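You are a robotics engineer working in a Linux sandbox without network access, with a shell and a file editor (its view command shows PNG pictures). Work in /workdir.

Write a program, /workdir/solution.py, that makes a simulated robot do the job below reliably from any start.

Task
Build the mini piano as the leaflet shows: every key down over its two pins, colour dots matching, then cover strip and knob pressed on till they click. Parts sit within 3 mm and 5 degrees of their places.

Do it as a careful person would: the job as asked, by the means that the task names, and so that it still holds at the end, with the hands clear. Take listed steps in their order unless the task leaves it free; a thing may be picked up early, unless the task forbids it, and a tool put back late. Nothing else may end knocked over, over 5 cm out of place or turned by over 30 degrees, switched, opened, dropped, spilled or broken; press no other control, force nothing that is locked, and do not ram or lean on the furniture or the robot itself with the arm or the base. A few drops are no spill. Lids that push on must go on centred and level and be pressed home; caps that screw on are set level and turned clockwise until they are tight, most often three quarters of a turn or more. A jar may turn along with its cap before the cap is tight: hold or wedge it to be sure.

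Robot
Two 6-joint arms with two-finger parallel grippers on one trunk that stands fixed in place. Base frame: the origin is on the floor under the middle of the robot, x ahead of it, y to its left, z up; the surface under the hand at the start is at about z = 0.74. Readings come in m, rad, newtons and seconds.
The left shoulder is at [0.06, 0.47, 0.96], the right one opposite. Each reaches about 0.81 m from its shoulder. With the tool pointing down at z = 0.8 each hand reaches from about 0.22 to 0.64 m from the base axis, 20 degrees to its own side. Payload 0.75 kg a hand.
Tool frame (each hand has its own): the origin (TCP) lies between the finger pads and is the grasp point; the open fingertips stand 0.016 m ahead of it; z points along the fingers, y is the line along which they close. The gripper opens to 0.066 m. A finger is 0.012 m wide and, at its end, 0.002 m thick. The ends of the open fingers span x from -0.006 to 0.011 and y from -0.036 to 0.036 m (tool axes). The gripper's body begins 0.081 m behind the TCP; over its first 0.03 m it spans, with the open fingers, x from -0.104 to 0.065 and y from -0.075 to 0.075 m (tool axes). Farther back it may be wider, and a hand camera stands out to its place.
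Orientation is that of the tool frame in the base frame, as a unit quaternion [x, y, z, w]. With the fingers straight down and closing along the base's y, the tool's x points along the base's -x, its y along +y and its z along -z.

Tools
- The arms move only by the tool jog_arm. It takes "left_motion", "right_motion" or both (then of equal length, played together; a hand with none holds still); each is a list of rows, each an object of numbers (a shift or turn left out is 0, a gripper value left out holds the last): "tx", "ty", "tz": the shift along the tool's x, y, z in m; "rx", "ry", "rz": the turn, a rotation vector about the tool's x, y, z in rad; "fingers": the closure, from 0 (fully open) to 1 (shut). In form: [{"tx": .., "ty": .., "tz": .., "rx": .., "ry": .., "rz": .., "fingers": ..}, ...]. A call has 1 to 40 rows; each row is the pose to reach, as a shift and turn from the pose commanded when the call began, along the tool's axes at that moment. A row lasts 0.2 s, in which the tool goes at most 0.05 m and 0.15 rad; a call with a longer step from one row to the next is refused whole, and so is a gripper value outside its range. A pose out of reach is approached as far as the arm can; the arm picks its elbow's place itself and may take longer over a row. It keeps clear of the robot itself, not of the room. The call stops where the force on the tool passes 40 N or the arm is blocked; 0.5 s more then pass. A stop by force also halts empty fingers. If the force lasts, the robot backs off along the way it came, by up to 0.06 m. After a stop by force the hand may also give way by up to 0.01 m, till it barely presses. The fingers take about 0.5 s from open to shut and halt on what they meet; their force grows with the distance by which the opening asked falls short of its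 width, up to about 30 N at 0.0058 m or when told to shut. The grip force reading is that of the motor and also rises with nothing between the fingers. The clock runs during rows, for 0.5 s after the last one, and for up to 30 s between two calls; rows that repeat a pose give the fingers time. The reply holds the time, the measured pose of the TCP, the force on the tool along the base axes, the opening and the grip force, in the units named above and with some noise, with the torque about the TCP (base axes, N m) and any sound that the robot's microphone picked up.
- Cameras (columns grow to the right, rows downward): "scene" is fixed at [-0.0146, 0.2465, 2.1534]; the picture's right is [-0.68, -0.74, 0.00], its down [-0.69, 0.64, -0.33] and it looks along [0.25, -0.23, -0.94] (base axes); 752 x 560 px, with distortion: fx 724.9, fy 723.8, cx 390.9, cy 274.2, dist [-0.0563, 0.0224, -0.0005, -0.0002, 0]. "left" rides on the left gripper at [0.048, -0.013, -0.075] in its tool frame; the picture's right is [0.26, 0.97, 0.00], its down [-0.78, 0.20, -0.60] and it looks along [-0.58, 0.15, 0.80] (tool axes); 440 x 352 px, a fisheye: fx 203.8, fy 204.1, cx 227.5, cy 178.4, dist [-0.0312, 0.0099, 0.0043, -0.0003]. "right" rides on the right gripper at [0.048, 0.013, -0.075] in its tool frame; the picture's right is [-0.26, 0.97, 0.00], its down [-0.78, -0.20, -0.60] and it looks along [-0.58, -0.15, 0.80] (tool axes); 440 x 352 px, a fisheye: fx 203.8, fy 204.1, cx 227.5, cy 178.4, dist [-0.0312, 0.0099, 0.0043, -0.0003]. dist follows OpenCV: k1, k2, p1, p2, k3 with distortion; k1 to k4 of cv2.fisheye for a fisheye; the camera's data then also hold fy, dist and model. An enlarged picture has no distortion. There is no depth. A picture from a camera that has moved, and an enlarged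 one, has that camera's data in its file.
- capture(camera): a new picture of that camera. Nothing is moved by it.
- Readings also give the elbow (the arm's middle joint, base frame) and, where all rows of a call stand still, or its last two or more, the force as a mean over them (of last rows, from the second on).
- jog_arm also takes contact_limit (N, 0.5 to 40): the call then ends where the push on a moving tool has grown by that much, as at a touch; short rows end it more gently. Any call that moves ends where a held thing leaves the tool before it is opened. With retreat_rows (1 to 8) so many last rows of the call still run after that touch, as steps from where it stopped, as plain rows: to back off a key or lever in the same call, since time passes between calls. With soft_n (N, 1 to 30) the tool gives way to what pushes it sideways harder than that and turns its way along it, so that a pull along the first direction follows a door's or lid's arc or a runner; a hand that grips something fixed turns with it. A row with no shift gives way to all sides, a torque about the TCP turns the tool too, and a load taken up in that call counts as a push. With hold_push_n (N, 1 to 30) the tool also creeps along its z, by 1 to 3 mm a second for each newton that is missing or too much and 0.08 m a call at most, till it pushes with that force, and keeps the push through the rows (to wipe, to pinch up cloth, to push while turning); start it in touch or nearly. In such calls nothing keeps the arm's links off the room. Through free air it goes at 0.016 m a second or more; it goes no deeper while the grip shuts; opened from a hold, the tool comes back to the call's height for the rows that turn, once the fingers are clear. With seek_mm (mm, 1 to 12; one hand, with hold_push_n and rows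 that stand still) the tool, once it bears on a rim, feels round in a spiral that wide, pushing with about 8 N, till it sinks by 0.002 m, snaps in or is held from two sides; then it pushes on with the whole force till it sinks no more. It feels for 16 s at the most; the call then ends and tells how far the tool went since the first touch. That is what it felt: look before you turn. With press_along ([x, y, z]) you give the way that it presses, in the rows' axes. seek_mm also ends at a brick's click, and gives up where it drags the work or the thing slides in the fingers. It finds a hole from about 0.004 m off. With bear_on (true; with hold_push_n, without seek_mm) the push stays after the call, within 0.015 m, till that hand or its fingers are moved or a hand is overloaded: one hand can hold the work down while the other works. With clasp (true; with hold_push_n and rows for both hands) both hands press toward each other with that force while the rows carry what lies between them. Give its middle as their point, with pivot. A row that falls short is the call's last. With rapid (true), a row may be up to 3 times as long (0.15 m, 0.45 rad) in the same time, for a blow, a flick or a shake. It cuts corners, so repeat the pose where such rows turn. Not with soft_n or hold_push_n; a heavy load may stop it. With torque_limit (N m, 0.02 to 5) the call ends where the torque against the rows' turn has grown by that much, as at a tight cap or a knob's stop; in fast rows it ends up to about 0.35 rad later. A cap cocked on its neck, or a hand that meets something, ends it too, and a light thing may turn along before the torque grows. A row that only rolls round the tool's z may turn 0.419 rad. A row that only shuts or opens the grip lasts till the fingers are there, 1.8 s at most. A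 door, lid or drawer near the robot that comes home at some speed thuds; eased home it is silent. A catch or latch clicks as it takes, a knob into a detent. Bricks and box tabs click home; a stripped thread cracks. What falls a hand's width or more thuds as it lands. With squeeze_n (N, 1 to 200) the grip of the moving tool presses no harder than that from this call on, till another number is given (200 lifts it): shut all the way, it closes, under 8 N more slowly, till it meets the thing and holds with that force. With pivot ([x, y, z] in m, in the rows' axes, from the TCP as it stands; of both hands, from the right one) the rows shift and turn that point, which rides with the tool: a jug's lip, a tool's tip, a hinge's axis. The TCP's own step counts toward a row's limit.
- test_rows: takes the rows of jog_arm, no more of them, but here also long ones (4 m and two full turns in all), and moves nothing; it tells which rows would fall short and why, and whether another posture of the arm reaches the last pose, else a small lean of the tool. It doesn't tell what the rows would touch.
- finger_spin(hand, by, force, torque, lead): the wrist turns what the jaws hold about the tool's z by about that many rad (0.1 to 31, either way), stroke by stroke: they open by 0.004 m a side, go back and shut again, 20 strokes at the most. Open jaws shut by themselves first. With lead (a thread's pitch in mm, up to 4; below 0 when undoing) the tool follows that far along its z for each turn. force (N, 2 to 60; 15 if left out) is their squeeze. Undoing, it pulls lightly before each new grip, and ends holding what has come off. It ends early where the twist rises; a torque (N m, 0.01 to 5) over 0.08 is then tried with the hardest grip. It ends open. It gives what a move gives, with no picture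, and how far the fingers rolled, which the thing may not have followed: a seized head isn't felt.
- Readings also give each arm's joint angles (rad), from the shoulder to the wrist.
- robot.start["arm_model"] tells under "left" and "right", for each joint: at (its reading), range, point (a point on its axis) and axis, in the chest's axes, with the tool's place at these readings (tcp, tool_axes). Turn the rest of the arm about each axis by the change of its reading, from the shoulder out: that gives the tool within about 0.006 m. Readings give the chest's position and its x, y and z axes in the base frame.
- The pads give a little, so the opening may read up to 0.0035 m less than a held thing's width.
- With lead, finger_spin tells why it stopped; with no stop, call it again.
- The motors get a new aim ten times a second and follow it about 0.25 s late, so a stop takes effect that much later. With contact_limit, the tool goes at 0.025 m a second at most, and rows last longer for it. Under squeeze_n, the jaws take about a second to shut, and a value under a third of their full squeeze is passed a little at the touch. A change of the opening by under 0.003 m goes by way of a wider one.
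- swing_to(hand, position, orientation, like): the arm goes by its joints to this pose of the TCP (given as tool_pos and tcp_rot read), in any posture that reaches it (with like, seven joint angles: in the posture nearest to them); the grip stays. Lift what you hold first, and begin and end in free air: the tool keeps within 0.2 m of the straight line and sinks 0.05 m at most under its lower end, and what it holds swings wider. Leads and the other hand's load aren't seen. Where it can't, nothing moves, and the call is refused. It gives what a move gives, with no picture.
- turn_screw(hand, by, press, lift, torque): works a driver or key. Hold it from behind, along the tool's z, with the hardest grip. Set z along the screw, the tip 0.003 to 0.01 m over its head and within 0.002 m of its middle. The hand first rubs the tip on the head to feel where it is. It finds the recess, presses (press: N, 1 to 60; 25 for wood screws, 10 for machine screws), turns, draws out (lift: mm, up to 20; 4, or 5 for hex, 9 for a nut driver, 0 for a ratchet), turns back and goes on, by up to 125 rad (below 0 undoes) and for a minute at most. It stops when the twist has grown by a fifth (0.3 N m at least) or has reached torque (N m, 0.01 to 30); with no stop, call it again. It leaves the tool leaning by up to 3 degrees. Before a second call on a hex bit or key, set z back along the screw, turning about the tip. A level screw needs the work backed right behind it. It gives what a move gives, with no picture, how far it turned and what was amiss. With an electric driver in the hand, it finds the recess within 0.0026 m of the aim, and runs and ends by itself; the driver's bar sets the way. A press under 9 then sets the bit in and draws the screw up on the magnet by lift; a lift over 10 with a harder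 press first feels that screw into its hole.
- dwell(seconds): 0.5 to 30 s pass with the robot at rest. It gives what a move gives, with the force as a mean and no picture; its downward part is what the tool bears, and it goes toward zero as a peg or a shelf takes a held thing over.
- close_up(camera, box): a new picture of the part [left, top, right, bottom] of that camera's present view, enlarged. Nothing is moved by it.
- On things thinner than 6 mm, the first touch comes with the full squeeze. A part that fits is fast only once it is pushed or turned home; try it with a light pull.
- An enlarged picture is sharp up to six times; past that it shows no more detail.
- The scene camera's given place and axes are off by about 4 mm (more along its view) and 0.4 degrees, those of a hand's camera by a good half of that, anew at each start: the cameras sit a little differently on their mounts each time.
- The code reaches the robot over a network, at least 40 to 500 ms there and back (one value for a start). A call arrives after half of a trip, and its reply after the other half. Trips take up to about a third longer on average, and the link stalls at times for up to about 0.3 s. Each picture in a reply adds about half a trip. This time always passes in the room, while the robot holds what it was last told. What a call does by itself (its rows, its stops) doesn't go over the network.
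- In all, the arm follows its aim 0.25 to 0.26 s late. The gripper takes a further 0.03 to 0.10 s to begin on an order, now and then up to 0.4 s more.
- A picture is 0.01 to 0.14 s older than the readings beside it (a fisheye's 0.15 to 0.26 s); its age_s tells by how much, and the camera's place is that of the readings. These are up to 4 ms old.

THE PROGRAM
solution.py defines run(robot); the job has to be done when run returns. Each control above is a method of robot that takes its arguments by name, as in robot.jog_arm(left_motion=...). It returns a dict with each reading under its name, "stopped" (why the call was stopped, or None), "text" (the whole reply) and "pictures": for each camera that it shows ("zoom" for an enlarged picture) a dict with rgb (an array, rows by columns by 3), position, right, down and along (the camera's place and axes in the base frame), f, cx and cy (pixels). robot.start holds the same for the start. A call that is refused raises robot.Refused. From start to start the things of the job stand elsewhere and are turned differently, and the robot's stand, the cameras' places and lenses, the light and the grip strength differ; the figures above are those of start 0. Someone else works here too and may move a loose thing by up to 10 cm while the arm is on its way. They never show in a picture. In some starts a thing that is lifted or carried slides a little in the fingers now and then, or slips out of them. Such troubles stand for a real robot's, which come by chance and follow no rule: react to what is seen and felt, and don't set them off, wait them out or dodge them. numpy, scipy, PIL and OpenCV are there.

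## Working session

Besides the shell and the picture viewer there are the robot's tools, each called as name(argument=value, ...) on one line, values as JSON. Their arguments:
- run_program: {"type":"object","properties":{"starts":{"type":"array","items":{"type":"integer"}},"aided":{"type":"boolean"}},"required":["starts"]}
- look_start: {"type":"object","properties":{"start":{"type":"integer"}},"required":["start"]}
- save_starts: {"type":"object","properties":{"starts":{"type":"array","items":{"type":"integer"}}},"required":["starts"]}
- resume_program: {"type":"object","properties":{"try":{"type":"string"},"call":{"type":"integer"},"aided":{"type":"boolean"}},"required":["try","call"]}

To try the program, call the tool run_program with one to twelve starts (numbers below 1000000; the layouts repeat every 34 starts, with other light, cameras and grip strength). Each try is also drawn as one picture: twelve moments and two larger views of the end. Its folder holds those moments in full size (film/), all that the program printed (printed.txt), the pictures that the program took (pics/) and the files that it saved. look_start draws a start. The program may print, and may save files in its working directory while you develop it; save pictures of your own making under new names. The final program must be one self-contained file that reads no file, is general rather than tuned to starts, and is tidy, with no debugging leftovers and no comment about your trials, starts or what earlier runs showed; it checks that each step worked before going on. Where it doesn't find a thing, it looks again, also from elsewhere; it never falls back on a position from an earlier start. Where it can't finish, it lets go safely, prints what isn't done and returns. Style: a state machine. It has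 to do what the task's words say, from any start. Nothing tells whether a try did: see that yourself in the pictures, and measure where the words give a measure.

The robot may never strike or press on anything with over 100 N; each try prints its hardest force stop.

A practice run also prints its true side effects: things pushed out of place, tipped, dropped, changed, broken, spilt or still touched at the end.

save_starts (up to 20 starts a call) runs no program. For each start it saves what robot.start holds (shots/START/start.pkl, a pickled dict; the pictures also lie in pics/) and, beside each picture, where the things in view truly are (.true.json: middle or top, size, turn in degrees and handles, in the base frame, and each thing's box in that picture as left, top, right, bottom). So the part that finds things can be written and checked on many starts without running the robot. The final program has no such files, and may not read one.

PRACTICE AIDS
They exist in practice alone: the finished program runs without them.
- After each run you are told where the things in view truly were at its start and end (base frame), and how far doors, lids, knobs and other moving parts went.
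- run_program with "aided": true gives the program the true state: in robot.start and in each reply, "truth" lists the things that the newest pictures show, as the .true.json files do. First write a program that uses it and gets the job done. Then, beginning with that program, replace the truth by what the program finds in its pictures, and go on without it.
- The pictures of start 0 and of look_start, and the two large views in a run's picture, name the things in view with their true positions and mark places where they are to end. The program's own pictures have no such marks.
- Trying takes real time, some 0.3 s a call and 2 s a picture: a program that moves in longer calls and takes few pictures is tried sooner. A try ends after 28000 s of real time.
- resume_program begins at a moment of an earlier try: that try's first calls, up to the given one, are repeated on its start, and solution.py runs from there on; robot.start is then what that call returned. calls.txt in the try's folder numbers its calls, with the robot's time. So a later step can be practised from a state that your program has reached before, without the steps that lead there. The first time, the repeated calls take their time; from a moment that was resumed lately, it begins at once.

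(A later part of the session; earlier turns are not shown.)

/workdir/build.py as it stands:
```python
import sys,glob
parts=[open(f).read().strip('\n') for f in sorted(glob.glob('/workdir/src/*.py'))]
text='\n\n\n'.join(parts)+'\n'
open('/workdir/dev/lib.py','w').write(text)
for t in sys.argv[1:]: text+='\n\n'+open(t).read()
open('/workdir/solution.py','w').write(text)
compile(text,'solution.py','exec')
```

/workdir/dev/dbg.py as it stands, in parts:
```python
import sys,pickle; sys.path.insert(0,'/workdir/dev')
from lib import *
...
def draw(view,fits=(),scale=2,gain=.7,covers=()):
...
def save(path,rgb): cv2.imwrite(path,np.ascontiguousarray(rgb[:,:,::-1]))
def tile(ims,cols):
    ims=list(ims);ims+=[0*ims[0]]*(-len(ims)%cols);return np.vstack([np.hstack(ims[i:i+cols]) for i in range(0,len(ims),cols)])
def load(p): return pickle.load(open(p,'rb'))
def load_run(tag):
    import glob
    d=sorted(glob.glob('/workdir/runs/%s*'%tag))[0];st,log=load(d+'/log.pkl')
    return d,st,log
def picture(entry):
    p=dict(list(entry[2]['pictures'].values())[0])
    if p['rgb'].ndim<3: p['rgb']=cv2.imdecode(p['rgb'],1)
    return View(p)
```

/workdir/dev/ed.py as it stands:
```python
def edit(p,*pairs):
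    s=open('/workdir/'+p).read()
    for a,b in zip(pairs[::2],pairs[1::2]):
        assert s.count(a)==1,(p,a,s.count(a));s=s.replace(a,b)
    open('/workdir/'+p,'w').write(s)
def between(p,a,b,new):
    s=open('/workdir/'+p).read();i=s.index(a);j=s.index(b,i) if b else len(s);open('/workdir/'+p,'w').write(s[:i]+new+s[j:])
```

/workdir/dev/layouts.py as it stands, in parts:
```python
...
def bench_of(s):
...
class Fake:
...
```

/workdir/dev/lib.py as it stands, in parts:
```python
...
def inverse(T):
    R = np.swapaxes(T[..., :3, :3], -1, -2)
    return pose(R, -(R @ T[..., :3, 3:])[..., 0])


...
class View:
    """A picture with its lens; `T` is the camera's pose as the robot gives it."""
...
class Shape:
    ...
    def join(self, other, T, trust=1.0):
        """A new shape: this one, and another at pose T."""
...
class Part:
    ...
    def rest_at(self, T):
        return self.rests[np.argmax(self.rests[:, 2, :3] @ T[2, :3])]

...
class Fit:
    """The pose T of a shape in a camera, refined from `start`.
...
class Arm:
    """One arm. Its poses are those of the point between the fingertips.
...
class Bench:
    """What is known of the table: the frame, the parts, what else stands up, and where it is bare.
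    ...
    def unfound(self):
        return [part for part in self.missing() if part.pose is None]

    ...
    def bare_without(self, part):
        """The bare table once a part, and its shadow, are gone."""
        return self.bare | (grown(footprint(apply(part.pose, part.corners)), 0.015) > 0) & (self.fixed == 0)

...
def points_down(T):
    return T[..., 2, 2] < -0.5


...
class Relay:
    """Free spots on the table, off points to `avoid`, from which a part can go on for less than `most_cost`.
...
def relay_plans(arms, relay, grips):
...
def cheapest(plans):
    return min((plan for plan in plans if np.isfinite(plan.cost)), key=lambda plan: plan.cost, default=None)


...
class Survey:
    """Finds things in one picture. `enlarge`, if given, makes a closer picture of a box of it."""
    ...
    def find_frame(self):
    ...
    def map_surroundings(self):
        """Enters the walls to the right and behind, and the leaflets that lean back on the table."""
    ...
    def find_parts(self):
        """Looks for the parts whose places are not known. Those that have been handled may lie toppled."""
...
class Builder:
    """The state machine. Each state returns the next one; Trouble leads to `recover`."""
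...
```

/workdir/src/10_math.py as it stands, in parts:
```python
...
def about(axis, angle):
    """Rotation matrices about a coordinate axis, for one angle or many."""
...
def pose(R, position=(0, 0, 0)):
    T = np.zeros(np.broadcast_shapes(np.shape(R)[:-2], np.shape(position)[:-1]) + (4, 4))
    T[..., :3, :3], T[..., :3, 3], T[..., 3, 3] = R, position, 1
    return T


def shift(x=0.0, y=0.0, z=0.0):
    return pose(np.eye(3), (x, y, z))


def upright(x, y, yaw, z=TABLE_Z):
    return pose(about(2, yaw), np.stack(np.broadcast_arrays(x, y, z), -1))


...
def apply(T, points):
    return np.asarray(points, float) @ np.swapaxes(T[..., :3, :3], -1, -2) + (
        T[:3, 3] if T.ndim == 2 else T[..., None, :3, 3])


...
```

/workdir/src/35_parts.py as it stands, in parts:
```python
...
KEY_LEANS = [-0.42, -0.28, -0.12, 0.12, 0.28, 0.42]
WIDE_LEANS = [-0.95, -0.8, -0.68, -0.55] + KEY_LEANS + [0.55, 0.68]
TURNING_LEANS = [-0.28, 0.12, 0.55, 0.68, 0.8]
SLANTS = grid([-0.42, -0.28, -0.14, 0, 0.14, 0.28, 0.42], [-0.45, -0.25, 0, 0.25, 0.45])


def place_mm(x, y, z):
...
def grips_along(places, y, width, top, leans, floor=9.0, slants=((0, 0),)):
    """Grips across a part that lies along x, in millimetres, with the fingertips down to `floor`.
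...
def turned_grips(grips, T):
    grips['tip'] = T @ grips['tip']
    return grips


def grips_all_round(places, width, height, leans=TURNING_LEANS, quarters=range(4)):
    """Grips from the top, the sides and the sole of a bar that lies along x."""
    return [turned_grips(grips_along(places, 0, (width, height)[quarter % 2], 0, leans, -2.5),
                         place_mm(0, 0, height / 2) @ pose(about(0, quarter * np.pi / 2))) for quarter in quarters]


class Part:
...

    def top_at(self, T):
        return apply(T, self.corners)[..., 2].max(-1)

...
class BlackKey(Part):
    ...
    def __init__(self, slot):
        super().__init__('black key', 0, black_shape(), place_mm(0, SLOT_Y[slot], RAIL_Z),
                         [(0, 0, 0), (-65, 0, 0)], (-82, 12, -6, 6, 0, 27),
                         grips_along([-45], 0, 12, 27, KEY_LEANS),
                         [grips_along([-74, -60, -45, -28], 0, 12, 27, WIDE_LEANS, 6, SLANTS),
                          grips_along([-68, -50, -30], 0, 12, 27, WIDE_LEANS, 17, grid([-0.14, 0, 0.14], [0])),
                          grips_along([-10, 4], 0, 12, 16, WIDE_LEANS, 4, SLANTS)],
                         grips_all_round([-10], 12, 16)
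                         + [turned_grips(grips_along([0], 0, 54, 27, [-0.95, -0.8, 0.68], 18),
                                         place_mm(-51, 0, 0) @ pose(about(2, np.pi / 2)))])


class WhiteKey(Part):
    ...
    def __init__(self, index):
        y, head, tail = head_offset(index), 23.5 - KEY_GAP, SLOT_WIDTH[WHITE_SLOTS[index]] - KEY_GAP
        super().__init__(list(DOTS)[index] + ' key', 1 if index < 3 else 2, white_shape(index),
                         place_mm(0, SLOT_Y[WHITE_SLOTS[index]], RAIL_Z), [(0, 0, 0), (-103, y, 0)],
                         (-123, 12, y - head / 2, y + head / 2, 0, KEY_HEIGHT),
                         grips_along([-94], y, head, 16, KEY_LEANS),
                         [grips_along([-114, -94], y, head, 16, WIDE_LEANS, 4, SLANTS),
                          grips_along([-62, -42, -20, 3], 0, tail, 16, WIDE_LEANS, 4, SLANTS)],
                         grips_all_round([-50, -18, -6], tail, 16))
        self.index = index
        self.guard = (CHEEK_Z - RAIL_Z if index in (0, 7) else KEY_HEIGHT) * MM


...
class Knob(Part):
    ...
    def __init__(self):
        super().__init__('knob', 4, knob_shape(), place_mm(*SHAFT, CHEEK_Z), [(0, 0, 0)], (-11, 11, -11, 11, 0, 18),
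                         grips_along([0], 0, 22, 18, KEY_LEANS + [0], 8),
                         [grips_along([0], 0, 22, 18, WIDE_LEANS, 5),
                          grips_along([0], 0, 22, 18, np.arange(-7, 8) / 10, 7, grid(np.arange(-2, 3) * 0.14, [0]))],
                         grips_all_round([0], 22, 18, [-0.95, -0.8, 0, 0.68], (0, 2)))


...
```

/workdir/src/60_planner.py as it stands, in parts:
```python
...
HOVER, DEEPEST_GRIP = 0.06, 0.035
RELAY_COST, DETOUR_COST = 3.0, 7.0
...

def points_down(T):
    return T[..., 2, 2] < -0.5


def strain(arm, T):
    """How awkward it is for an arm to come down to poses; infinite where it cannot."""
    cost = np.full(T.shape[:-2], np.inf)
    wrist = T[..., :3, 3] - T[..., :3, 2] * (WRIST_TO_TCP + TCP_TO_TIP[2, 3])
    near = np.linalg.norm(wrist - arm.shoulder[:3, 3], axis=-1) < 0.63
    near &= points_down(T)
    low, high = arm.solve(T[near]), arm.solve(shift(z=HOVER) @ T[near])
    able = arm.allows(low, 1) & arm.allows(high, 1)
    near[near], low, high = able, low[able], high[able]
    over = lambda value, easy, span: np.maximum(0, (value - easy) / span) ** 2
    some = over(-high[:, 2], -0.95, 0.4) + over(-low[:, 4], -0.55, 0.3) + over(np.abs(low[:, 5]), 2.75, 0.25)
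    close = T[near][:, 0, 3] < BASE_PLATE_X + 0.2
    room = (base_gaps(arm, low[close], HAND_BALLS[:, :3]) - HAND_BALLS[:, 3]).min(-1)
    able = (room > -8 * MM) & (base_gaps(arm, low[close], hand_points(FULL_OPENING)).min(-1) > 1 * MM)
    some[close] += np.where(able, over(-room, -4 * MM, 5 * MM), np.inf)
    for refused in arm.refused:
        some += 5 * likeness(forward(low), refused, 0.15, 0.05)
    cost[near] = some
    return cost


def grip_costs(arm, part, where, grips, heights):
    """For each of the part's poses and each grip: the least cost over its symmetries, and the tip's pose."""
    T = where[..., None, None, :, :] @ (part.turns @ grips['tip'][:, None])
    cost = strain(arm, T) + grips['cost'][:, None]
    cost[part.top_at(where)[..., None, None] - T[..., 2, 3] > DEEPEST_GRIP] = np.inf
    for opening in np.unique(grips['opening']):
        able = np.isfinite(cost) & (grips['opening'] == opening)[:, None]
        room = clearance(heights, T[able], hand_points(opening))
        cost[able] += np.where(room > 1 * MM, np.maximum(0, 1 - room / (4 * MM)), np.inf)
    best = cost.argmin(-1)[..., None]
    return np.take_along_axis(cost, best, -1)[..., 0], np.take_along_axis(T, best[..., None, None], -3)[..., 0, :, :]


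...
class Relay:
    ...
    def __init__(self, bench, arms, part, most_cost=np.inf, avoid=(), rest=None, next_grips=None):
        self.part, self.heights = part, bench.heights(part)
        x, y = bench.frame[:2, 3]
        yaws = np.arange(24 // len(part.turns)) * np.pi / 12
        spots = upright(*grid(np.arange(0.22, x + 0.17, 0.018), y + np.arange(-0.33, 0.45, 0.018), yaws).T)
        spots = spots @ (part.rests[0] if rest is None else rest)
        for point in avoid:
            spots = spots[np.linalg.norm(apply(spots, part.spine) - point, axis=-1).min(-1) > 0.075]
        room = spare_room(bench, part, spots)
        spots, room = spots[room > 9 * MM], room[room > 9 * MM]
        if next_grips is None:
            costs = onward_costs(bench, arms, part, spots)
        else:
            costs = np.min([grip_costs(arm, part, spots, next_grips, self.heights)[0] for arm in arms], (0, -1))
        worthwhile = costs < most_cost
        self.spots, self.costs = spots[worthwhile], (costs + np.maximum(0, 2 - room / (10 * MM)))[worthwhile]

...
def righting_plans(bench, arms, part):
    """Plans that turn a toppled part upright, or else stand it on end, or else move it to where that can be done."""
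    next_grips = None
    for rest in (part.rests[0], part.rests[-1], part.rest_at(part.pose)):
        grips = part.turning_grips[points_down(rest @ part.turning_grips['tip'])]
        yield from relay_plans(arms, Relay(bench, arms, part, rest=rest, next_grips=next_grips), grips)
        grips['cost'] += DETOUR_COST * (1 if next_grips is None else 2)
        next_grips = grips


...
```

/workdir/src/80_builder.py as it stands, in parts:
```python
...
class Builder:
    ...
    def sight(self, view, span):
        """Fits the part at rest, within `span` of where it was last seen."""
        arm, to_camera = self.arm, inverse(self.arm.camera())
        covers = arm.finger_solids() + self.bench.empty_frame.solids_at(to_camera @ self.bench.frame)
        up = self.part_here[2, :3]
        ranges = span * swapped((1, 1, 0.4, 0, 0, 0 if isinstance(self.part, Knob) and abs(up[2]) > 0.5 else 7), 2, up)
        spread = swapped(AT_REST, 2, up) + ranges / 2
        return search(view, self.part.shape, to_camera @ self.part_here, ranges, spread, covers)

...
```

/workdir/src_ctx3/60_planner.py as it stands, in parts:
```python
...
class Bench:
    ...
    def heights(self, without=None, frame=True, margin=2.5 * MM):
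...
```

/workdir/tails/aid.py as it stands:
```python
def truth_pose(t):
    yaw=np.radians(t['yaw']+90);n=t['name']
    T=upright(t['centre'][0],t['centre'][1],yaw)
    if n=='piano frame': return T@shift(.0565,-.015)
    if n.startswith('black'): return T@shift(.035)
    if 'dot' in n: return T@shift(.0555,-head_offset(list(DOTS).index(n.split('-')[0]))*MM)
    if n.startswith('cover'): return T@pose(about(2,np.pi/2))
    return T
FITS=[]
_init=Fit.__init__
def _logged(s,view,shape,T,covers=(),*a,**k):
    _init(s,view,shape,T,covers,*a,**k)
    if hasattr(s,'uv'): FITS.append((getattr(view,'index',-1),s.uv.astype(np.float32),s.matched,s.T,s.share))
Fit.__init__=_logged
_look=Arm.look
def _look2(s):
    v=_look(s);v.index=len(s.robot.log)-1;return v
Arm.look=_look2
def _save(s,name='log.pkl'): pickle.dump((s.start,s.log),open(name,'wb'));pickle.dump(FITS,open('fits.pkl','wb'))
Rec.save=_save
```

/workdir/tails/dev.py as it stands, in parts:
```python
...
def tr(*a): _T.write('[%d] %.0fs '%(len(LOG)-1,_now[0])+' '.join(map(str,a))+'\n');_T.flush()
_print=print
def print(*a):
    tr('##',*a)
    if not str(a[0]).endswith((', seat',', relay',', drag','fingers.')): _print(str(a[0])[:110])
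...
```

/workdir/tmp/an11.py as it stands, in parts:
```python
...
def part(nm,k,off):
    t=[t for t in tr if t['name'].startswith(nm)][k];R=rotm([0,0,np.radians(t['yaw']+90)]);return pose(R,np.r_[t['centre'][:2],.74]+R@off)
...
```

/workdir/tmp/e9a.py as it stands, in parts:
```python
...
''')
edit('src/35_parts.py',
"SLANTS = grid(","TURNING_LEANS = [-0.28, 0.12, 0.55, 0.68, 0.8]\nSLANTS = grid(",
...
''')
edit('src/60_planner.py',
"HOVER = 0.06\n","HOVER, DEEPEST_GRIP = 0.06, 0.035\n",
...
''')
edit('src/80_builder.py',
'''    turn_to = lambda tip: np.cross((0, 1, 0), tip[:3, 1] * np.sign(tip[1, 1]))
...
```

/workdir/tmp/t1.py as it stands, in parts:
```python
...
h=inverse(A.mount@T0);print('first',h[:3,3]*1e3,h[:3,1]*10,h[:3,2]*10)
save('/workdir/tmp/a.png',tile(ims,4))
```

```bash
cd /workdir && cat > tmp/f9.py <<'E'
import sys,re,glob,time; sys.path.insert(0,'/workdir/dev')
from dbg import *
import lib
ims=[]
def enlarger(v):
    def f(b):
        p=dict(v.picture);k=752/(b[2]-b[0]);c=v.rgb[b[1]:b[3],b[0]:b[2]]
        p['rgb']=cv2.resize(c,None,fx=k,fy=k,interpolation=cv2.INTER_CUBIC);p['f']*=k;p['fy']=p.get('fy',v.f[1])*k;p['cx']=(p['cx']-b[0])*k;p['cy']=(p['cy']-b[1])*k
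        return View(p)
    return f
_m=Survey.measure
def measure(s,view,camera,shape,poses,span=.012):
    r=_m(s,view,camera,shape,poses,span)
    if len(poses)>2:
        each=[_m(s,view,camera,shape,[T],span)[0] for T in poses]
        print('  ',len(shape.edges),'%.2f'%r[0],r[1][:2,3]*1e3,r[1][2,:3].round(),(np.array(each)*100).round().astype(int))
        f=Fit(view,shape,inverse(camera)@r[1],[1e-4]*6);im=draw(view,[f],1);c=np.clip(f.uv.mean(0).astype(int),110,view.size-110);im=im[c[1]-110:c[1]+110,c[0]-110:c[0]+110].copy()
        cv2.putText(im,'%.2f %s'%(r[0],r[1][2,:3].round().astype(int)),(3,14),0,.5,(255,255,0));ims.append(im)
    return r
Survey.measure=measure
for tag in sys.argv[1:]:
    d,st,log=load_run(tag);sc=[e for e in log if e[0]=='capture' and e[1]['camera']=='scene'];v=picture(sc[-1]);B=Bench();t=time.time()
    for p in B.parts: p.handlings=1
    S=Survey(B,v,v.T,[],enlarger(v));print(tag,S.find_frame());S.map_surroundings();S.find_parts();print([p.name for p in B.unfound()],'%.0fs'%(time.time()-t))
save('/workdir/tmp/a.png',tile(ims[:35],7))
E
OMP_NUM_THREADS=1 python3 tmp/f9.py 022_start4 022_start8 022_start12 022_start25
```

```text
022_start4 True
   476 0.90 [ 622.7 -130.4] [ 0. -1.  0.] [48 41 62 39 77 70 48 90]
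   476 0.68 [621.  307.4] [-0.  0.  1.] [68 44 40 44 61 58 45 26]
   476 0.81 [411.9 263. ] [-0.  0.  1.] [81 45 35 61 59 55 42 39]
   476 0.69 [ 419.  -301.8] [ 0. -0.  1.] [69 64 49 46 90 89 46 48]
   476 0.67 [ 404.9 -552.1] [-0. -0.  1.] [46 67 34 52 37 52 55 37]
   476 0.16 [ 899. -394.] [ 0. -0.  1.] [14 16 13  7 16 10 11 14]
   476 0.28 [ 751.9 -348.9] [-0. -0.  1.] [19 28 23 21 27 31 18 22]
   476 0.41 [863.1 389.3] [-0. -0. -1.] [14 18 14 23 41 38 22 19]
   476 0.24 [317.9 310. ] [0. 0. 1.] [24 23 23 22 23 23 24 26]
   476 0.38 [166.9 389.5] [-0. -1.  0.] [18 18 38 36 25 31 38 14]
   476 0.18 [ 240.8 -109.4] [0. 0. 1.] [18 17 14 13 22 16 15 16]
   476 0.47 [168.2 308.4] [-0.  0.  1.] [47 45 27 42 61 56 42 28]
['black key', 'black key', 'black key'] 38s
022_start8 True
   144 0.50 [582.3 197. ] [ 1.  0. -0.] [40 18 17 23 15 22 52 50 27 16 30 31 21 28 48 47 36]
   144 0.49 [ 612.5 -117.8] [ 1. -0. -0.] [35 12 49 44 36 45 27 27 22 25 41 40 32 41 32 36 20]
   144 0.34 [539.5 304.2] [1. 0. 0.] [25 20 19 19 25 32 27 22 35 34 30 23 27 31 32 30 30]
   144 0.31 [571.5 176. ] [-0. -0. -1.] [31 14  9 17 15 16 18 23 23 14 23 23 17 18 18 23 27]
   476 0.89 [402.4 100.9] [-0.  0.  1.] [89 47 40 60 68 58 47 39]
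   476 0.70 [619.6  54.3] [-0.  1. -0.] [36 42 70 49 51 46 50 58]
   476 0.68 [ 621.2 -572.8] [0. 0. 1.] [41 68 54 37 52 65 32 50]
   476 0.72 [584. 191.] [-0. -0.  1.] [72 65 38 46 80 65 45 43]
   476 0.72 [ 603.9 -126.9] [0. 1. 0.] [26 30 72 39 44 45 28 48]
   476 0.11 [ 810.7 -331.6] [-0.  0.  1.] [11 11 14 11 20 12 12  6]
   476 0.22 [186.4 -92.9] [0. 0. 1.] [22 19 19 19 27 24 22 23]
   476 0.54 [293.3 251.4] [-0. -0. -1.] [38 40 30 27 54 46 28 27]
   476 0.37 [ 796.6 -317.7] [0. 1. 0.] [19 24 37 19 17 25 20 27]
   476 0.22 [184.5 -83.2] [-0.  0.  1.] [20 22 19 16 23 23 19 16]
   476 0.38 [793.5 331.6] [ 0.  0. -1.] [17 18 12 24 37 38 23 19]
   476 0.26 [ 394.3 -535.6] [ 0. -0.  1.] [18 26 23 28 26 23 24 26]
['black key', 'knob'] 49s
022_start12 True
   144 0.56 [553.6 -94.9] [-0. -0. -1.] [56 53 36 23 32 59 36 55 30 49 47 28 36 64 36 50 46]
   144 0.50 [ 355.3 -397. ] [ 1.  0. -0.] [34 36 41 46 50 41 36 41 50 30 41 43 46 32 36 45 50]
   144 0.40 [547.8 411.2] [ 1. -0. -0.] [29 40 21 28 32 27 25 27 50 40 40 32 38 37 28 36 41]
   144 0.57 [ 477.5 -282.2] [1. 0. 0.] [34 30 34 41 35 30 57 50 38 26 29 41 35 33 52 50 27]
   476 0.81 [633.4 -94.4] [-0.  0.  1.] [50 81 51 42 61 61 29 49]
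   476 0.84 [707.1 337.2] [-0.  1.  0.] [29 30 84 50 38 46 43 53]
   476 0.76 [ 540.8 -248. ] [-0. -0.  1.] [76 46 46 41 85 62 42 47]
   476 0.60 [ 412.7 -443.2] [-0. -0.  1.] [54 60 38 49 63 67 57 35]
   476 0.88 [470.6 197.9] [-0.  0.  1.] [48 88 43 40 67 48 30 34]
   476 0.30 [356.4 342.2] [0. 0. 1.] [29 30 34 23 38 39 25 40]
   476 0.39 [ 845.4 -624.7] [-0.  0. -1.] [24 19 28 20 24 39 35 36]
   476 0.55 [ 388.6 -210.1] [-0.  0.  1.] [49 55 60 47 41 70 47 53]
   476 0.17 [ 664.5 -643.3] [ 0. -0.  1.] [15 18 13 13 15 11 11 12]
   476 0.17 [ 699.8 -636.6] [ 0. -0.  1.] [17 16  9 13 13 13 11 13]
   476 0.35 [ 701.3 -336.9] [-0.  0.  1.] [24 35 32 34 39 39 26 41]
   476 0.49 [585.7 243.5] [ 0.  0. -1.] [28 33 28 26 48 49 24 26]
['black key', 'knob'] 49s
022_start25 True
   416 0.14 [689.4 120. ] [0. 0. 1.] [11 14 10 10 12 12 10 11]
   416 0.27 [ 443.7 -531.3] [-0.  0.  1.] [15 27 16 21 18 23 13 22]
   416 0.34 [813.8 166.5] [-0.  1. -0.] [ 8 17 15 34 20 22 14 32]
   416 0.23 [717.7 132. ] [-0.  1. -0.] [19 15 23 18 23 13 20 16]
   476 0.43 [ 647.6 -110.5] [-0.  1.  0.] [43 27 57 43 48 46 36 45]
   476 0.65 [611.5 177.5] [-0.  1. -0.] [40 29 65 44 43 47 37 46]
   476 0.63 [531.8 203.5] [-0.  0.  1.] [63 39 38 32 49 40 26 28]
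   476 0.66 [ 327.9 -297.8] [-0.  0.  1.] [66 50 43 34 68 56 44 46]
   476 0.36 [297.  288.4] [ 0.  0. -1.] [24 24 36 20 36 36 21 32]
   476 0.58 [ 522.  -263.1] [0. 0. 1.] [55 58 37 36 66 74 35 38]
   476 0.26 [ 236.8 -557.9] [ 0. -0.  1.] [19 26 38 28 24 26 30 23]
   476 0.45 [631.  292.2] [ 0.  0. -1.] [20 16 25 21 39 45 20 24]
   476 0.48 [ 731. -292.] [0. 0. 1.] [45 48 39 27 52 54 22 41]
   476 0.19 [ 181.1 -226.3] [ 0.  1. -0.] [16 15 17 19 17 17 19 18]
   476 0.26 [ 352.2 -475.1] [ 0. -0.  1.] [25 26 19 22 26 29 24 25]
   476 0.28 [ 381.7 -263.6] [0. 0. 1.] [27 28 18 22 28 20 18 19]
['black key', 'black key', 'black key', 'black key', 'black key', 'teal key'] 50s
```

View /workdir/tmp/a.png

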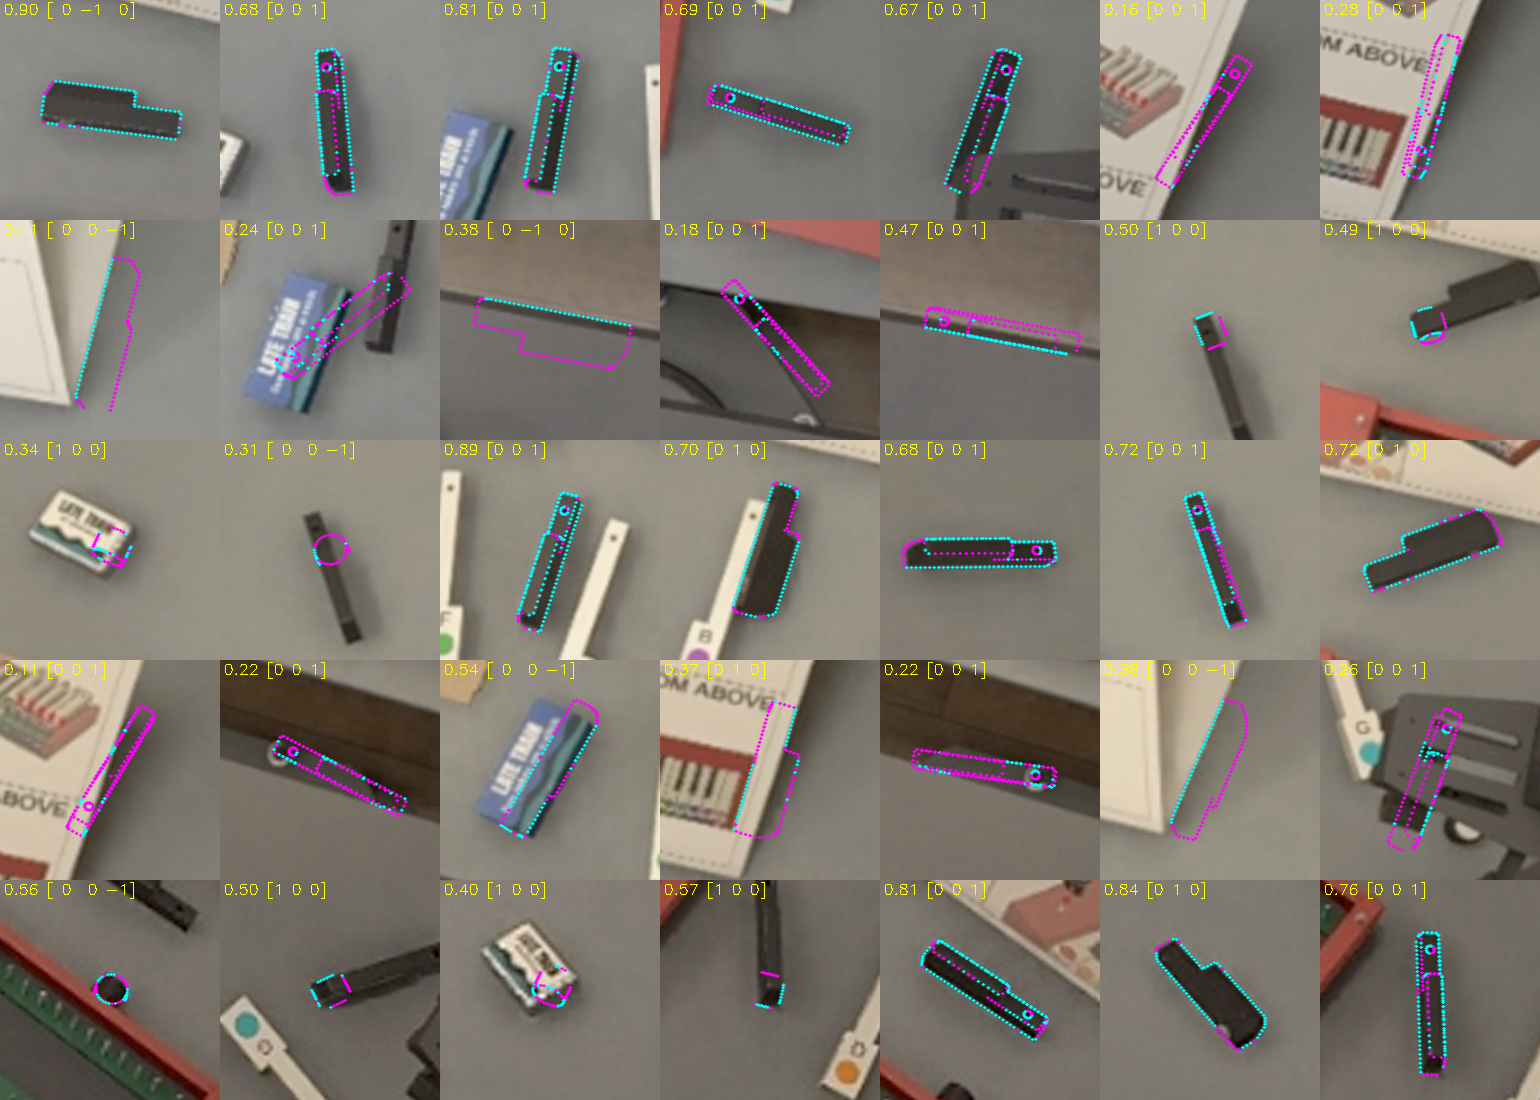

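```bash
cd /workdir && cat > tails/topple.py <<'E'
_x=float(np.sum(np.array(0)))
JOBS=None;PHASE=['topple'];DONE=[]
_np=next_plan
def _topple_plans(bench,arms,part,rest):
    g=part.turning_grips;some=lambda r:g[points_down(r@g['tip'])]
    nxt=some(part.rests[0] if part.step in (0,4) else part.rests[4])
    P=cheapest(relay_plans(arms,Relay(bench,arms,part,rest=rest,next_grips=nxt),some(rest)))
    return P or cheapest(relay_plans(arms,Relay(bench,arms,part,rest=part.rests[4],next_grips=some(rest)),some(part.rests[4])))
def next_plan(bench,arms,parts):
    if PHASE[0]=='topple': return _topple_plans(bench,arms,parts[0],parts[0].rests[JOBS[0][1]])
    return _np(bench,arms,parts)
_ch=Builder.choose
def choose(s):
    global JOBS
    b=s.bench
    if JOBS is None:
        near=lambda ps:sorted([p for p in ps if p.pose is not None],key=lambda p:np.linalg.norm(apply(p.pose,p.middle)[:2]-(.42,-.3)))
        w,k=near(b.parts[5:13]),near(b.parts[:5]);JOBS=[(k[0],1),(w[0],2),(b.parts[14],4),(w[1],1),(k[1],3),(w[2],3)]
    while JOBS:
        p,r=JOBS[0];k=None if p.pose is None else int(np.argmax(p.rests[:,2,:3]@p.pose[2,:3]))
        tr('@@',p.name,PHASE,'rest',k,'want',r,'h',p.handlings)
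        if PHASE[0]=='topple' and (k==r or r==4 and p.step==4 and k in (1,3)):
            PHASE[0]='right';p.pose=None;p.handlings=1;return s.survey
        if PHASE[0]=='right' and k==0 or p.handlings>5 or s.vain_surveys>1:
            _print('%s rest %d %s -> %s in %d'%(p.name,r,PHASE[0],k,p.handlings-1));JOBS.pop(0);PHASE[0]='topple';s.vain_surveys=0;continue
        b.due=lambda:[p]
        return _ch(s)
    return s.finish
Builder.choose=choose
MOST_TROUBLES=10
E
python3 build.py tails/dev.py tails/topple.py && cat > tmp/r9.py <<'E'
import sys,time; sys.path.insert(0,'/workdir/dev')
from layouts import *
for s in map(int,sys.argv[1:]):
    R=Fake(load('shots/%d/start.pkl'%s));arms=[Arm(R,'right'),Arm(R,'left')];rng=np.random.default_rng(s)
    for i,k in [(0,1),(2,3),(4,2),(5,1),(7,2),(9,3),(12,2),(14,4),(14,2)]:
        B=bench_of(s);p=B.parts[i];t=time.time()
        if p.pose is None: continue
        p.pose=p.pose@shift(*p.middle[:2])@pose(about(2,rng.uniform(-3,3) if i==14 else rng.choice([0,np.pi])))@p.rests[k];out=[]
        for n in range(5):
            P=next_plan(B,arms,[p])
            if P is None: out.append('STUCK');break
            g=P.grip;take=P.source@g;put=P.goal@g;ln=lambda T:np.arctan2(T[2,0],-T[2,2])
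            out.append('%s%s c%.0f x%.0f %.2f>%.2f r%d'%(P.arm.side[0].upper(),P.way[0],P.cost,g[0,3]*1e3,ln(take),ln(put),np.argmax(p.rests[:,2,:3]@P.goal[2,:3])))
            B.bare=B.bare_without(p);p.pose=P.goal
            if P.way=='seat': break
        print(s,p.name,k,'%.0fs'%(time.time()-t),' | '.join(out),flush=True)
import resource;print(resource.getrusage(0).ru_maxrss/1e3)
E
(OMP_NUM_THREADS=1 python3 tmp/r9.py 4 > tmp/p1.txt 2>&1 & OMP_NUM_THREADS=1 python3 tmp/r9.py 22 > tmp/p2.txt 2>&1; wait); cat tmp/p1.txt tmp/p2.txt
```

```text
4 black key 1 2s Lr c5 x-51 -0.89>0.68 r0 | Rs c0 x-45 0.12>0.12 r0
4 black key 3 2s STUCK
4 black key 2 8s Rr c18 x-10 0.12>0.12 r2 | Rr c12 x-10 0.55>-1.02 r4 | Rr c4 x-10 -1.02>0.55 r0 | Rs c0 x-45 -0.12>-0.12 r0
4 red key 1 14s Lr c18 x-50 0.02>0.02 r1 | Lr c18 x-50 0.02>0.02 r1 | Lr c18 x-50 0.02>0.02 r1 | Lr c18 x-50 0.02>0.02 r1 | Lr c18 x-50 0.02>0.02 r1
4 yellow key 2 11s Lr c18 x-50 -0.28>-0.28 r2 | Lr c12 x-18 0.55>-1.02 r4 | Lr c5 x-18 -1.02>0.55 r0 | Rs c0 x-94 -0.12>-0.12 r0
4 teal key 3 9s Rr c13 x-18 0.59>-1.02 r4 | Rr c4 x-18 -1.02>0.55 r0 | Rs c0 x-94 -0.12>-0.12 r0
4 pink key 2 10s Rr c12 x-18 0.55>-1.02 r4 | Rr c4 x-18 -1.02>0.55 r0 | Rs c0 x-94 0.12>0.12 r0
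4 knob 4 2s Rr c5 x0 0.62>-0.95 r0 | Rs c0 x0 0.12>0.12 r0
4 knob 2 8s Rr c19 x0 0.68>0.68 r2 | Rr c19 x0 0.68>0.68 r2 | Rr c19 x0 0.68>0.68 r2 | Rr c19 x0 0.68>0.68 r2 | Rr c19 x0 0.68>0.68 r2
599.332
22 black key 1 4s Lr c12 x-10 0.55>-1.02 r4 | Lr c4 x-10 -1.02>0.55 r0 | Ls c0 x-45 0.12>0.12 r0
22 black key 3 1s STUCK
22 black key 2 5s Rr c18 x-10 0.12>0.12 r2 | Rr c12 x-10 0.55>-1.02 r4 | Rr c4 x-10 -1.02>0.55 r0 | Rs c0 x-45 -0.12>-0.12 r0
22 red key 1 6s Lr c18 x-50 0.02>0.02 r1 | Lr c12 x-18 0.65>-1.02 r4 | Lr c4 x-18 -1.02>0.55 r0 | Ls c0 x-94 0.12>0.12 r0
22 yellow key 2 4s Lr c13 x-18 0.55>-1.02 r4 | Lr c5 x-18 -1.02>0.55 r0 | Ls c0 x-94 0.28>0.28 r0
22 teal key 3 5s Rr c12 x-18 0.59>-1.02 r4 | Rr c4 x-18 -1.02>0.55 r0 | Rs c0 x-94 0.12>0.12 r0
22 pink key 2 6s Rr c18 x-50 0.12>0.12 r2 | Rr c12 x-18 0.55>-1.02 r4 | Rr c4 x-18 -1.02>0.55 r0 | Rs c0 x-94 0.12>0.12 r0
22 knob 4 3s Rr c21 x0 0.62>0.62 r4 | Rr c20 x0 0.77>0.77 r4 | Rr c20 x0 0.77>0.77 r4 | Rr c20 x0 0.77>0.77 r4 | Rr c20 x0 0.77>0.77 r4
22 knob 2 4s Rr c18 x0 0.00>0.00 r2 | Rr c18 x0 0.00>0.00 r2 | Rr c18 x0 0.00>0.00 r2 | Rr c18 x0 0.00>0.00 r2 | Rr c18 x0 0.00>0.00 r2
329.952
```

```bash
cd /workdir && cat > tmp/e.py <<'E'
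import sys; sys.path.insert(0,'/workdir/dev')
from ed import *
edit('src/60_planner.py',
'''    near &= points_down(T)
''','''    near &= able
''',
"def strain(arm, T):","def strain(arm, T, able=True):",
'''def points_down(T):
    return T[..., 2, 2] < -0.5
''','''def from_above(T, top):
    """Whether the fingers point well down, and end near the top of the part."""
    return (T[..., 2, 2] < -0.5) & (top - T[..., 2, 3] < DEEPEST_GRIP)
''',
'''    cost = strain(arm, T) + grips['cost'][:, None]
    cost[part.top_at(where)[..., None, None] - T[..., 2, 3] > DEEPEST_GRIP] = np.inf
''','''    cost = strain(arm, T, from_above(T, part.top_at(where)[..., None, None])) + grips['cost'][:, None]
''',
"points_down(rest @ part.turning_grips['tip'])]","from_above(rest @ part.turning_grips['tip'], part.top_at(rest))]",
"DETOUR_COST * (1 if next_grips is None else 2)","(RELAY_COST + 1) * (1 if next_grips is None else 2)")
edit('src/35_parts.py',
'''def grips_all_round(places, width, height, leans=TURNING_LEANS, quarters=range(4)):
    """Grips from the top, the sides and the sole of a bar that lies along x."""
    return [turned_grips(grips_along(places, 0, (width, height)[quarter % 2], 0, leans, -2.5),
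''','''def grips_all_round(places, width, height, leans, slants=((0, 0),), quarters=range(4)):
    """Grips from the top, the sides and the sole of a bar that lies along x."""
    return [turned_grips(grips_along(places, 0, (width, height)[quarter % 2], 7, leans, -2.5, slants),
''',
"TURNING_LEANS = [-0.28, 0.12, 0.55, 0.68, 0.8]\n","TURNING_LEANS = [0.55, 0.68, 0.8]\n",
"0.25, 0.45])\n","0.25, 0.45])\nSLIGHT_SLANTS = SLANTS[np.abs(SLANTS[:, 0]) < 0.3]\n",
"grips_all_round([-10], 12, 16)\n","grips_all_round([-10], 12, 16, TURNING_LEANS)\n                         + grips_all_round([-10, 4], 12, 16, KEY_LEANS, SLIGHT_SLANTS)\n",
"grips_all_round([-50, -18, -6], tail, 16))","grips_all_round([-18, -6], tail, 16, TURNING_LEANS)\n                         + grips_all_round([-68, -42, -10], tail, 16, KEY_LEANS, SLIGHT_SLANTS))",
"[-0.95, -0.8, 0, 0.68], (0, 2))","[-0.95, -0.8, 0, 0.68], quarters=(0, 2))")
edit('tails/topple.py',"points_down(r@g['tip'])","from_above(r@g['tip'],part.top_at(r))")
E
python3 tmp/e.py; python3 build.py tails/dev.py tails/topple.py; (OMP_NUM_THREADS=1 python3 tmp/r9.py 4 > tmp/p1.txt 2>&1 & OMP_NUM_THREADS=1 python3 tmp/r9.py 22 > tmp/p2.txt 2>&1; wait); cat tmp/p1.txt tmp/p2.txt
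```

```text
22 black key 1 29s Lr c9 x-10 0.55>-1.02 r4 | Lr c4 x-10 -1.02>0.55 r0 | Ls c0 x-45 0.12>0.12 r0
22 black key 3 37s Lr c13 x-10 -0.42>-0.42 r3 | Rr c9 x-10 0.55>-1.02 r4 | Lr c4 x-10 -1.02>0.55 r0 | Rs c0 x-45 0.12>0.12 r0
22 black key 2 31s Rr c12 x-10 0.12>0.12 r2 | Rr c9 x-10 0.55>-1.02 r4 | Rr c4 x-10 -1.02>0.55 r0 | Rs c0 x-45 -0.12>-0.12 r0
22 red key 1 36s Lr c12 x-68 0.02>0.02 r1 | Lr c9 x-18 0.65>-1.02 r4 | Lr c4 x-18 -1.02>0.55 r0 | Ls c0 x-94 0.12>0.12 r0
22 yellow key 2 23s Lr c10 x-18 0.55>-1.02 r4 | Lr c5 x-18 -1.02>0.55 r0 | Ls c0 x-94 0.28>0.28 r0
22 teal key 3 23s Rr c9 x-18 0.59>-1.02 r4 | Rr c4 x-18 -1.02>0.55 r0 | Rs c0 x-94 0.12>0.12 r0
22 pink key 2 44s Rr c12 x-68 0.12>0.12 r2 | Rr c9 x-18 0.55>-1.02 r4 | Rr c4 x-18 -1.02>0.55 r0 | Rs c0 x-94 0.12>0.12 r0
22 knob 4 5s Rr c15 x0 0.62>0.62 r4 | Rr c14 x0 0.77>0.77 r4 | Rr c14 x0 0.77>0.77 r4 | Rr c14 x0 0.77>0.77 r4 | Rr c14 x0 0.77>0.77 r4
22 knob 2 5s Rr c12 x0 0.00>0.00 r2 | Rr c12 x0 0.00>0.00 r2 | Rr c12 x0 0.00>0.00 r2 | Rr c12 x0 0.00>0.00 r2 | Rr c12 x0 0.00>0.00 r2
2030.684
```

```bash
cd /workdir && cat > tmp/e.py <<'E'
import sys; sys.path.insert(0,'/workdir/dev')
from ed import *
between('src/60_planner.py',"    next_grips = None\n","def drag_plans",'''    suited = lambda grips, rest: grips[from_above(rest @ grips['tip'], part.top_at(rest))]
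    next_grips = None
    for count, rest in enumerate((part.rests[0], part.rests[-1], part.rest_at(part.pose)), 1):
        grips = suited(part.turning_grips, rest)
        if next_grips is None or len(next_grips := suited(next_grips, rest)):
            yield from relay_plans(arms, Relay(bench, arms, part, rest=rest, next_grips=next_grips), grips)
        next_grips = grips
        next_grips['cost'] += count * (RELAY_COST + 1)


''')
E
python3 tmp/e.py; python3 build.py tails/dev.py tails/topple.py; cat > tmp/x.py <<'E'
import sys,time; sys.path.insert(0,'/workdir/dev')
from layouts import *
s=22;R=Fake(load('shots/%d/start.pkl'%s));arms=[Arm(R,'right'),Arm(R,'left')];B=bench_of(s);p=B.parts[14]
p.pose=p.pose@pose(about(2,1.))@p.rests[4]
for n in range(3):
    P=next_plan(B,arms,[p]);print(P.cost,P.arm.side,P.goal[:3,3]*1e3,P.goal[2,:3]);B.bare=B.bare_without(p);p.pose=P.goal
    for a in arms:
        c,T=grip_costs(a,p,p.pose,p.turning_grips,B.heights(p));print(a.side,c)
    r=Relay(B,arms,p);print(len(r.spots))
    print(grip_costs(arms[0],p,r.spots,p.turning_grips,r.heights)[0].min(0))
E
python3 tmp/x.py
```

```text
Traceback (most recent call last):
  File "/workdir/tmp/x.py", line 6, in <module>
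    P=next_plan(B,arms,[p]);print(P.cost,P.arm.side,P.goal[:3,3]*1e3,P.goal[2,:3]);B.bare=B.bare_without(p);p.pose=P.goal
                                  ^^^^^^
AttributeError: 'NoneType' object has no attribute 'cost'
```

```bash
cd /workdir && cat > tmp/e.py <<'E'
import sys; sys.path.insert(0,'/workdir/dev')
from ed import *
edit('src/35_parts.py','''    def top_at(self, T):''','''    def turns_at(self, T):
        """Its symmetries about the upright."""
        return self.turns if np.all(np.abs(T[..., 2, 2]) > 0.5) else self.turns[:1]

    def top_at(self, T):''')
edit('src/60_planner.py',"(part.turns @ grips['tip'][:, None])","(part.turns_at(where) @ grips['tip'][:, None])",
'''        yaws = np.arange(24 // len(part.turns)) * np.pi / 12
''','''        rest = part.rests[0] if rest is None else rest
        yaws = np.arange(24 // len(part.turns_at(rest))) * np.pi / 12
''',
'''yaws).T)
        spots = spots @ (part.rests[0] if rest is None else rest)
''','''yaws).T) @ rest
''')
edit('src/80_builder.py',"0 if isinstance(self.part, Knob) and abs(up[2]) > 0.5 else 7), 2, up)","7 * (len(self.part.turns_at(self.part_here)) <= 2)), 2, up)")
E
python3 tmp/e.py; python3 build.py tails/dev.py tails/topple.py; (OMP_NUM_THREADS=1 python3 tmp/r9.py 4 > tmp/p1.txt 2>&1 & OMP_NUM_THREADS=1 python3 tmp/r9.py 22 > tmp/p2.txt 2>&1; wait); cat tmp/p1.txt tmp/p2.txt
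```

```text
4 black key 1 3s Lr c5 x-51 -0.89>0.68 r0 | Rs c0 x-45 0.12>0.12 r0
4 black key 3 4s Rr c17 x-10 0.42>0.42 r3 | Rr c5 x-51 0.77>-0.80 r0 | Rs c0 x-45 -0.12>-0.12 r0
4 black key 2 6s Rr c12 x-10 0.12>0.12 r2 | Rr c9 x-10 0.55>-1.02 r4 | Rr c4 x-10 -1.02>0.55 r0 | Rs c0 x-45 -0.12>-0.12 r0
4 red key 1 10s Lr c12 x-68 0.02>0.02 r1 | Lr c9 x-18 0.65>-1.02 r4 | Rr c5 x-18 -1.02>0.55 r0 | Rs c0 x-94 0.12>0.12 r0
4 yellow key 2 8s Lr c12 x-68 -0.28>-0.28 r2 | Lr c9 x-18 0.55>-1.02 r4 | Lr c5 x-18 -1.02>0.55 r0 | Rs c0 x-94 -0.12>-0.12 r0
4 teal key 3 7s Rr c10 x-18 0.59>-1.02 r4 | Rr c4 x-18 -1.02>0.55 r0 | Rs c0 x-94 -0.12>-0.12 r0
4 pink key 2 9s Rr c9 x-18 0.55>-1.02 r4 | Rr c4 x-18 -1.02>0.55 r0 | Rs c0 x-94 0.12>0.12 r0
4 knob 4 3s Rr c5 x0 0.62>-0.95 r0 | Rs c0 x0 0.12>0.12 r0
4 knob 2 4s Rr c9 x0 0.68>-0.89 r4 | Rr c4 x0 -0.89>0.68 r0 | Rs c0 x0 0.12>0.12 r0
452.044
22 black key 1 3s Lr c9 x-10 0.55>-1.02 r4 | Lr c4 x-10 -1.02>0.55 r0 | Ls c0 x-45 0.12>0.12 r0
22 black key 3 3s Lr c13 x-10 -0.42>-0.42 r3 | Rr c9 x-10 0.55>-1.02 r4 | Lr c4 x-10 -1.02>0.55 r0 | Rs c0 x-45 0.12>0.12 r0
22 black key 2 4s Rr c12 x-10 0.12>0.12 r2 | Rr c9 x-10 0.55>-1.02 r4 | Rr c4 x-10 -1.02>0.55 r0 | Rs c0 x-45 -0.12>-0.12 r0
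22 red key 1 4s Lr c12 x-68 0.02>0.02 r1 | Lr c9 x-18 0.65>-1.02 r4 | Lr c4 x-18 -1.02>0.55 r0 | Ls c0 x-94 0.12>0.12 r0
22 yellow key 2 4s Lr c10 x-18 0.55>-1.02 r4 | Lr c5 x-18 -1.02>0.55 r0 | Ls c0 x-94 0.28>0.28 r0
22 teal key 3 4s Rr c9 x-18 0.59>-1.02 r4 | Rr c4 x-18 -1.02>0.55 r0 | Rs c0 x-94 0.12>0.12 r0
22 pink key 2 6s Rr c12 x-68 0.12>0.12 r2 | Rr c9 x-18 0.55>-1.02 r4 | Rr c4 x-18 -1.02>0.55 r0 | Rs c0 x-94 0.12>0.12 r0
22 knob 4 2s Rr c10 x0 0.62>0.62 r4 | Rr c4 x0 -0.89>0.68 r0 | Rs c0 x0 0.00>0.00 r0
22 knob 2 2s Rr c9 x0 0.68>-0.89 r4 | Rr c4 x0 -0.89>0.68 r0 | Rs c0 x0 0.00>0.00 r0
288.632
```

```bash
cd /workdir && cat tmp/smoke.py | head -30; python3 build.py tails/dev.py && OMP_NUM_THREADS=1 python3 tmp/smoke.py 019_start4 200 | tail -3; grep -c CRASH tmp/smoke/trace.txt; OMP_NUM_THREADS=1 python3 tmp/smoke2.py grasp drag set_down put_back check_spot line_up find_frame_again lower press release check_seat recover finish | tail; grep -A8 CRASH tmp/smoke/trace.txt | head -30; python3 build.py tails/dev.py tails/topple.py && OMP_NUM_THREADS=1 python3 tmp/smoke.py 019_start4 100 | tail -3; grep -E "@@|CRASH|##" tmp/smoke/trace.txt | head
```

```text
# smoke test: kinematic fake robot, pictures replayed from a log (nearest posture). python3 tmp/smoke.py RUN maxcalls
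import sys,os,pickle,glob,importlib.util,numpy as np,cv2
d=sorted(glob.glob('/workdir/runs/%s*'%sys.argv[1]))[0];st,log=pickle.load(open(d+'/log.pkl','rb'))
os.makedirs('/workdir/tmp/smoke',exist_ok=True);os.chdir('/workdir/tmp/smoke')
sp=importlib.util.spec_from_file_location('S','/workdir/solution.py');S=importlib.util.module_from_spec(sp);sp.loader.exec_module(S)
S.MOST_MISS=9
class Done(BaseException): pass
class R:
    class Refused(Exception): pass
    start=st;i=0;n=0
    def __getattr__(s,name):
        def f(**k):
            s.n+=1
            if s.n>int(sys.argv[2]): raise Done
            key=lambda n,k:(n,k.get('camera'),k.get('hand'),'left_motion' in k)
            order=list(range(s.i,len(log)))+list(range(s.i))
            j=next(j for j in order if key(log[j][0],log[j][1])==key(name,k))
            if j-s.i<4 and j>=s.i: s.i=j+1
            r=dict(log[j][2])
            if r.get('pictures'): r['pictures']={c:{**p,'rgb':cv2.imdecode(p['rgb'],1)} for c,p in r['pictures'].items()}
            return r
        return f
try: S.run(R())
except Done: print('smoke done')
smoke done
0
False check_spot -> survey
False line_up -> set_down
False find_frame_again -> set_down
False lower Trouble the black key is not to be seen in the fingers
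False press Trouble the black key does not click
False release -> check_seat
The black key is not down on its seat.
False check_seat -> survey
False recover -> set_down
False finish -> None
smoke done
```

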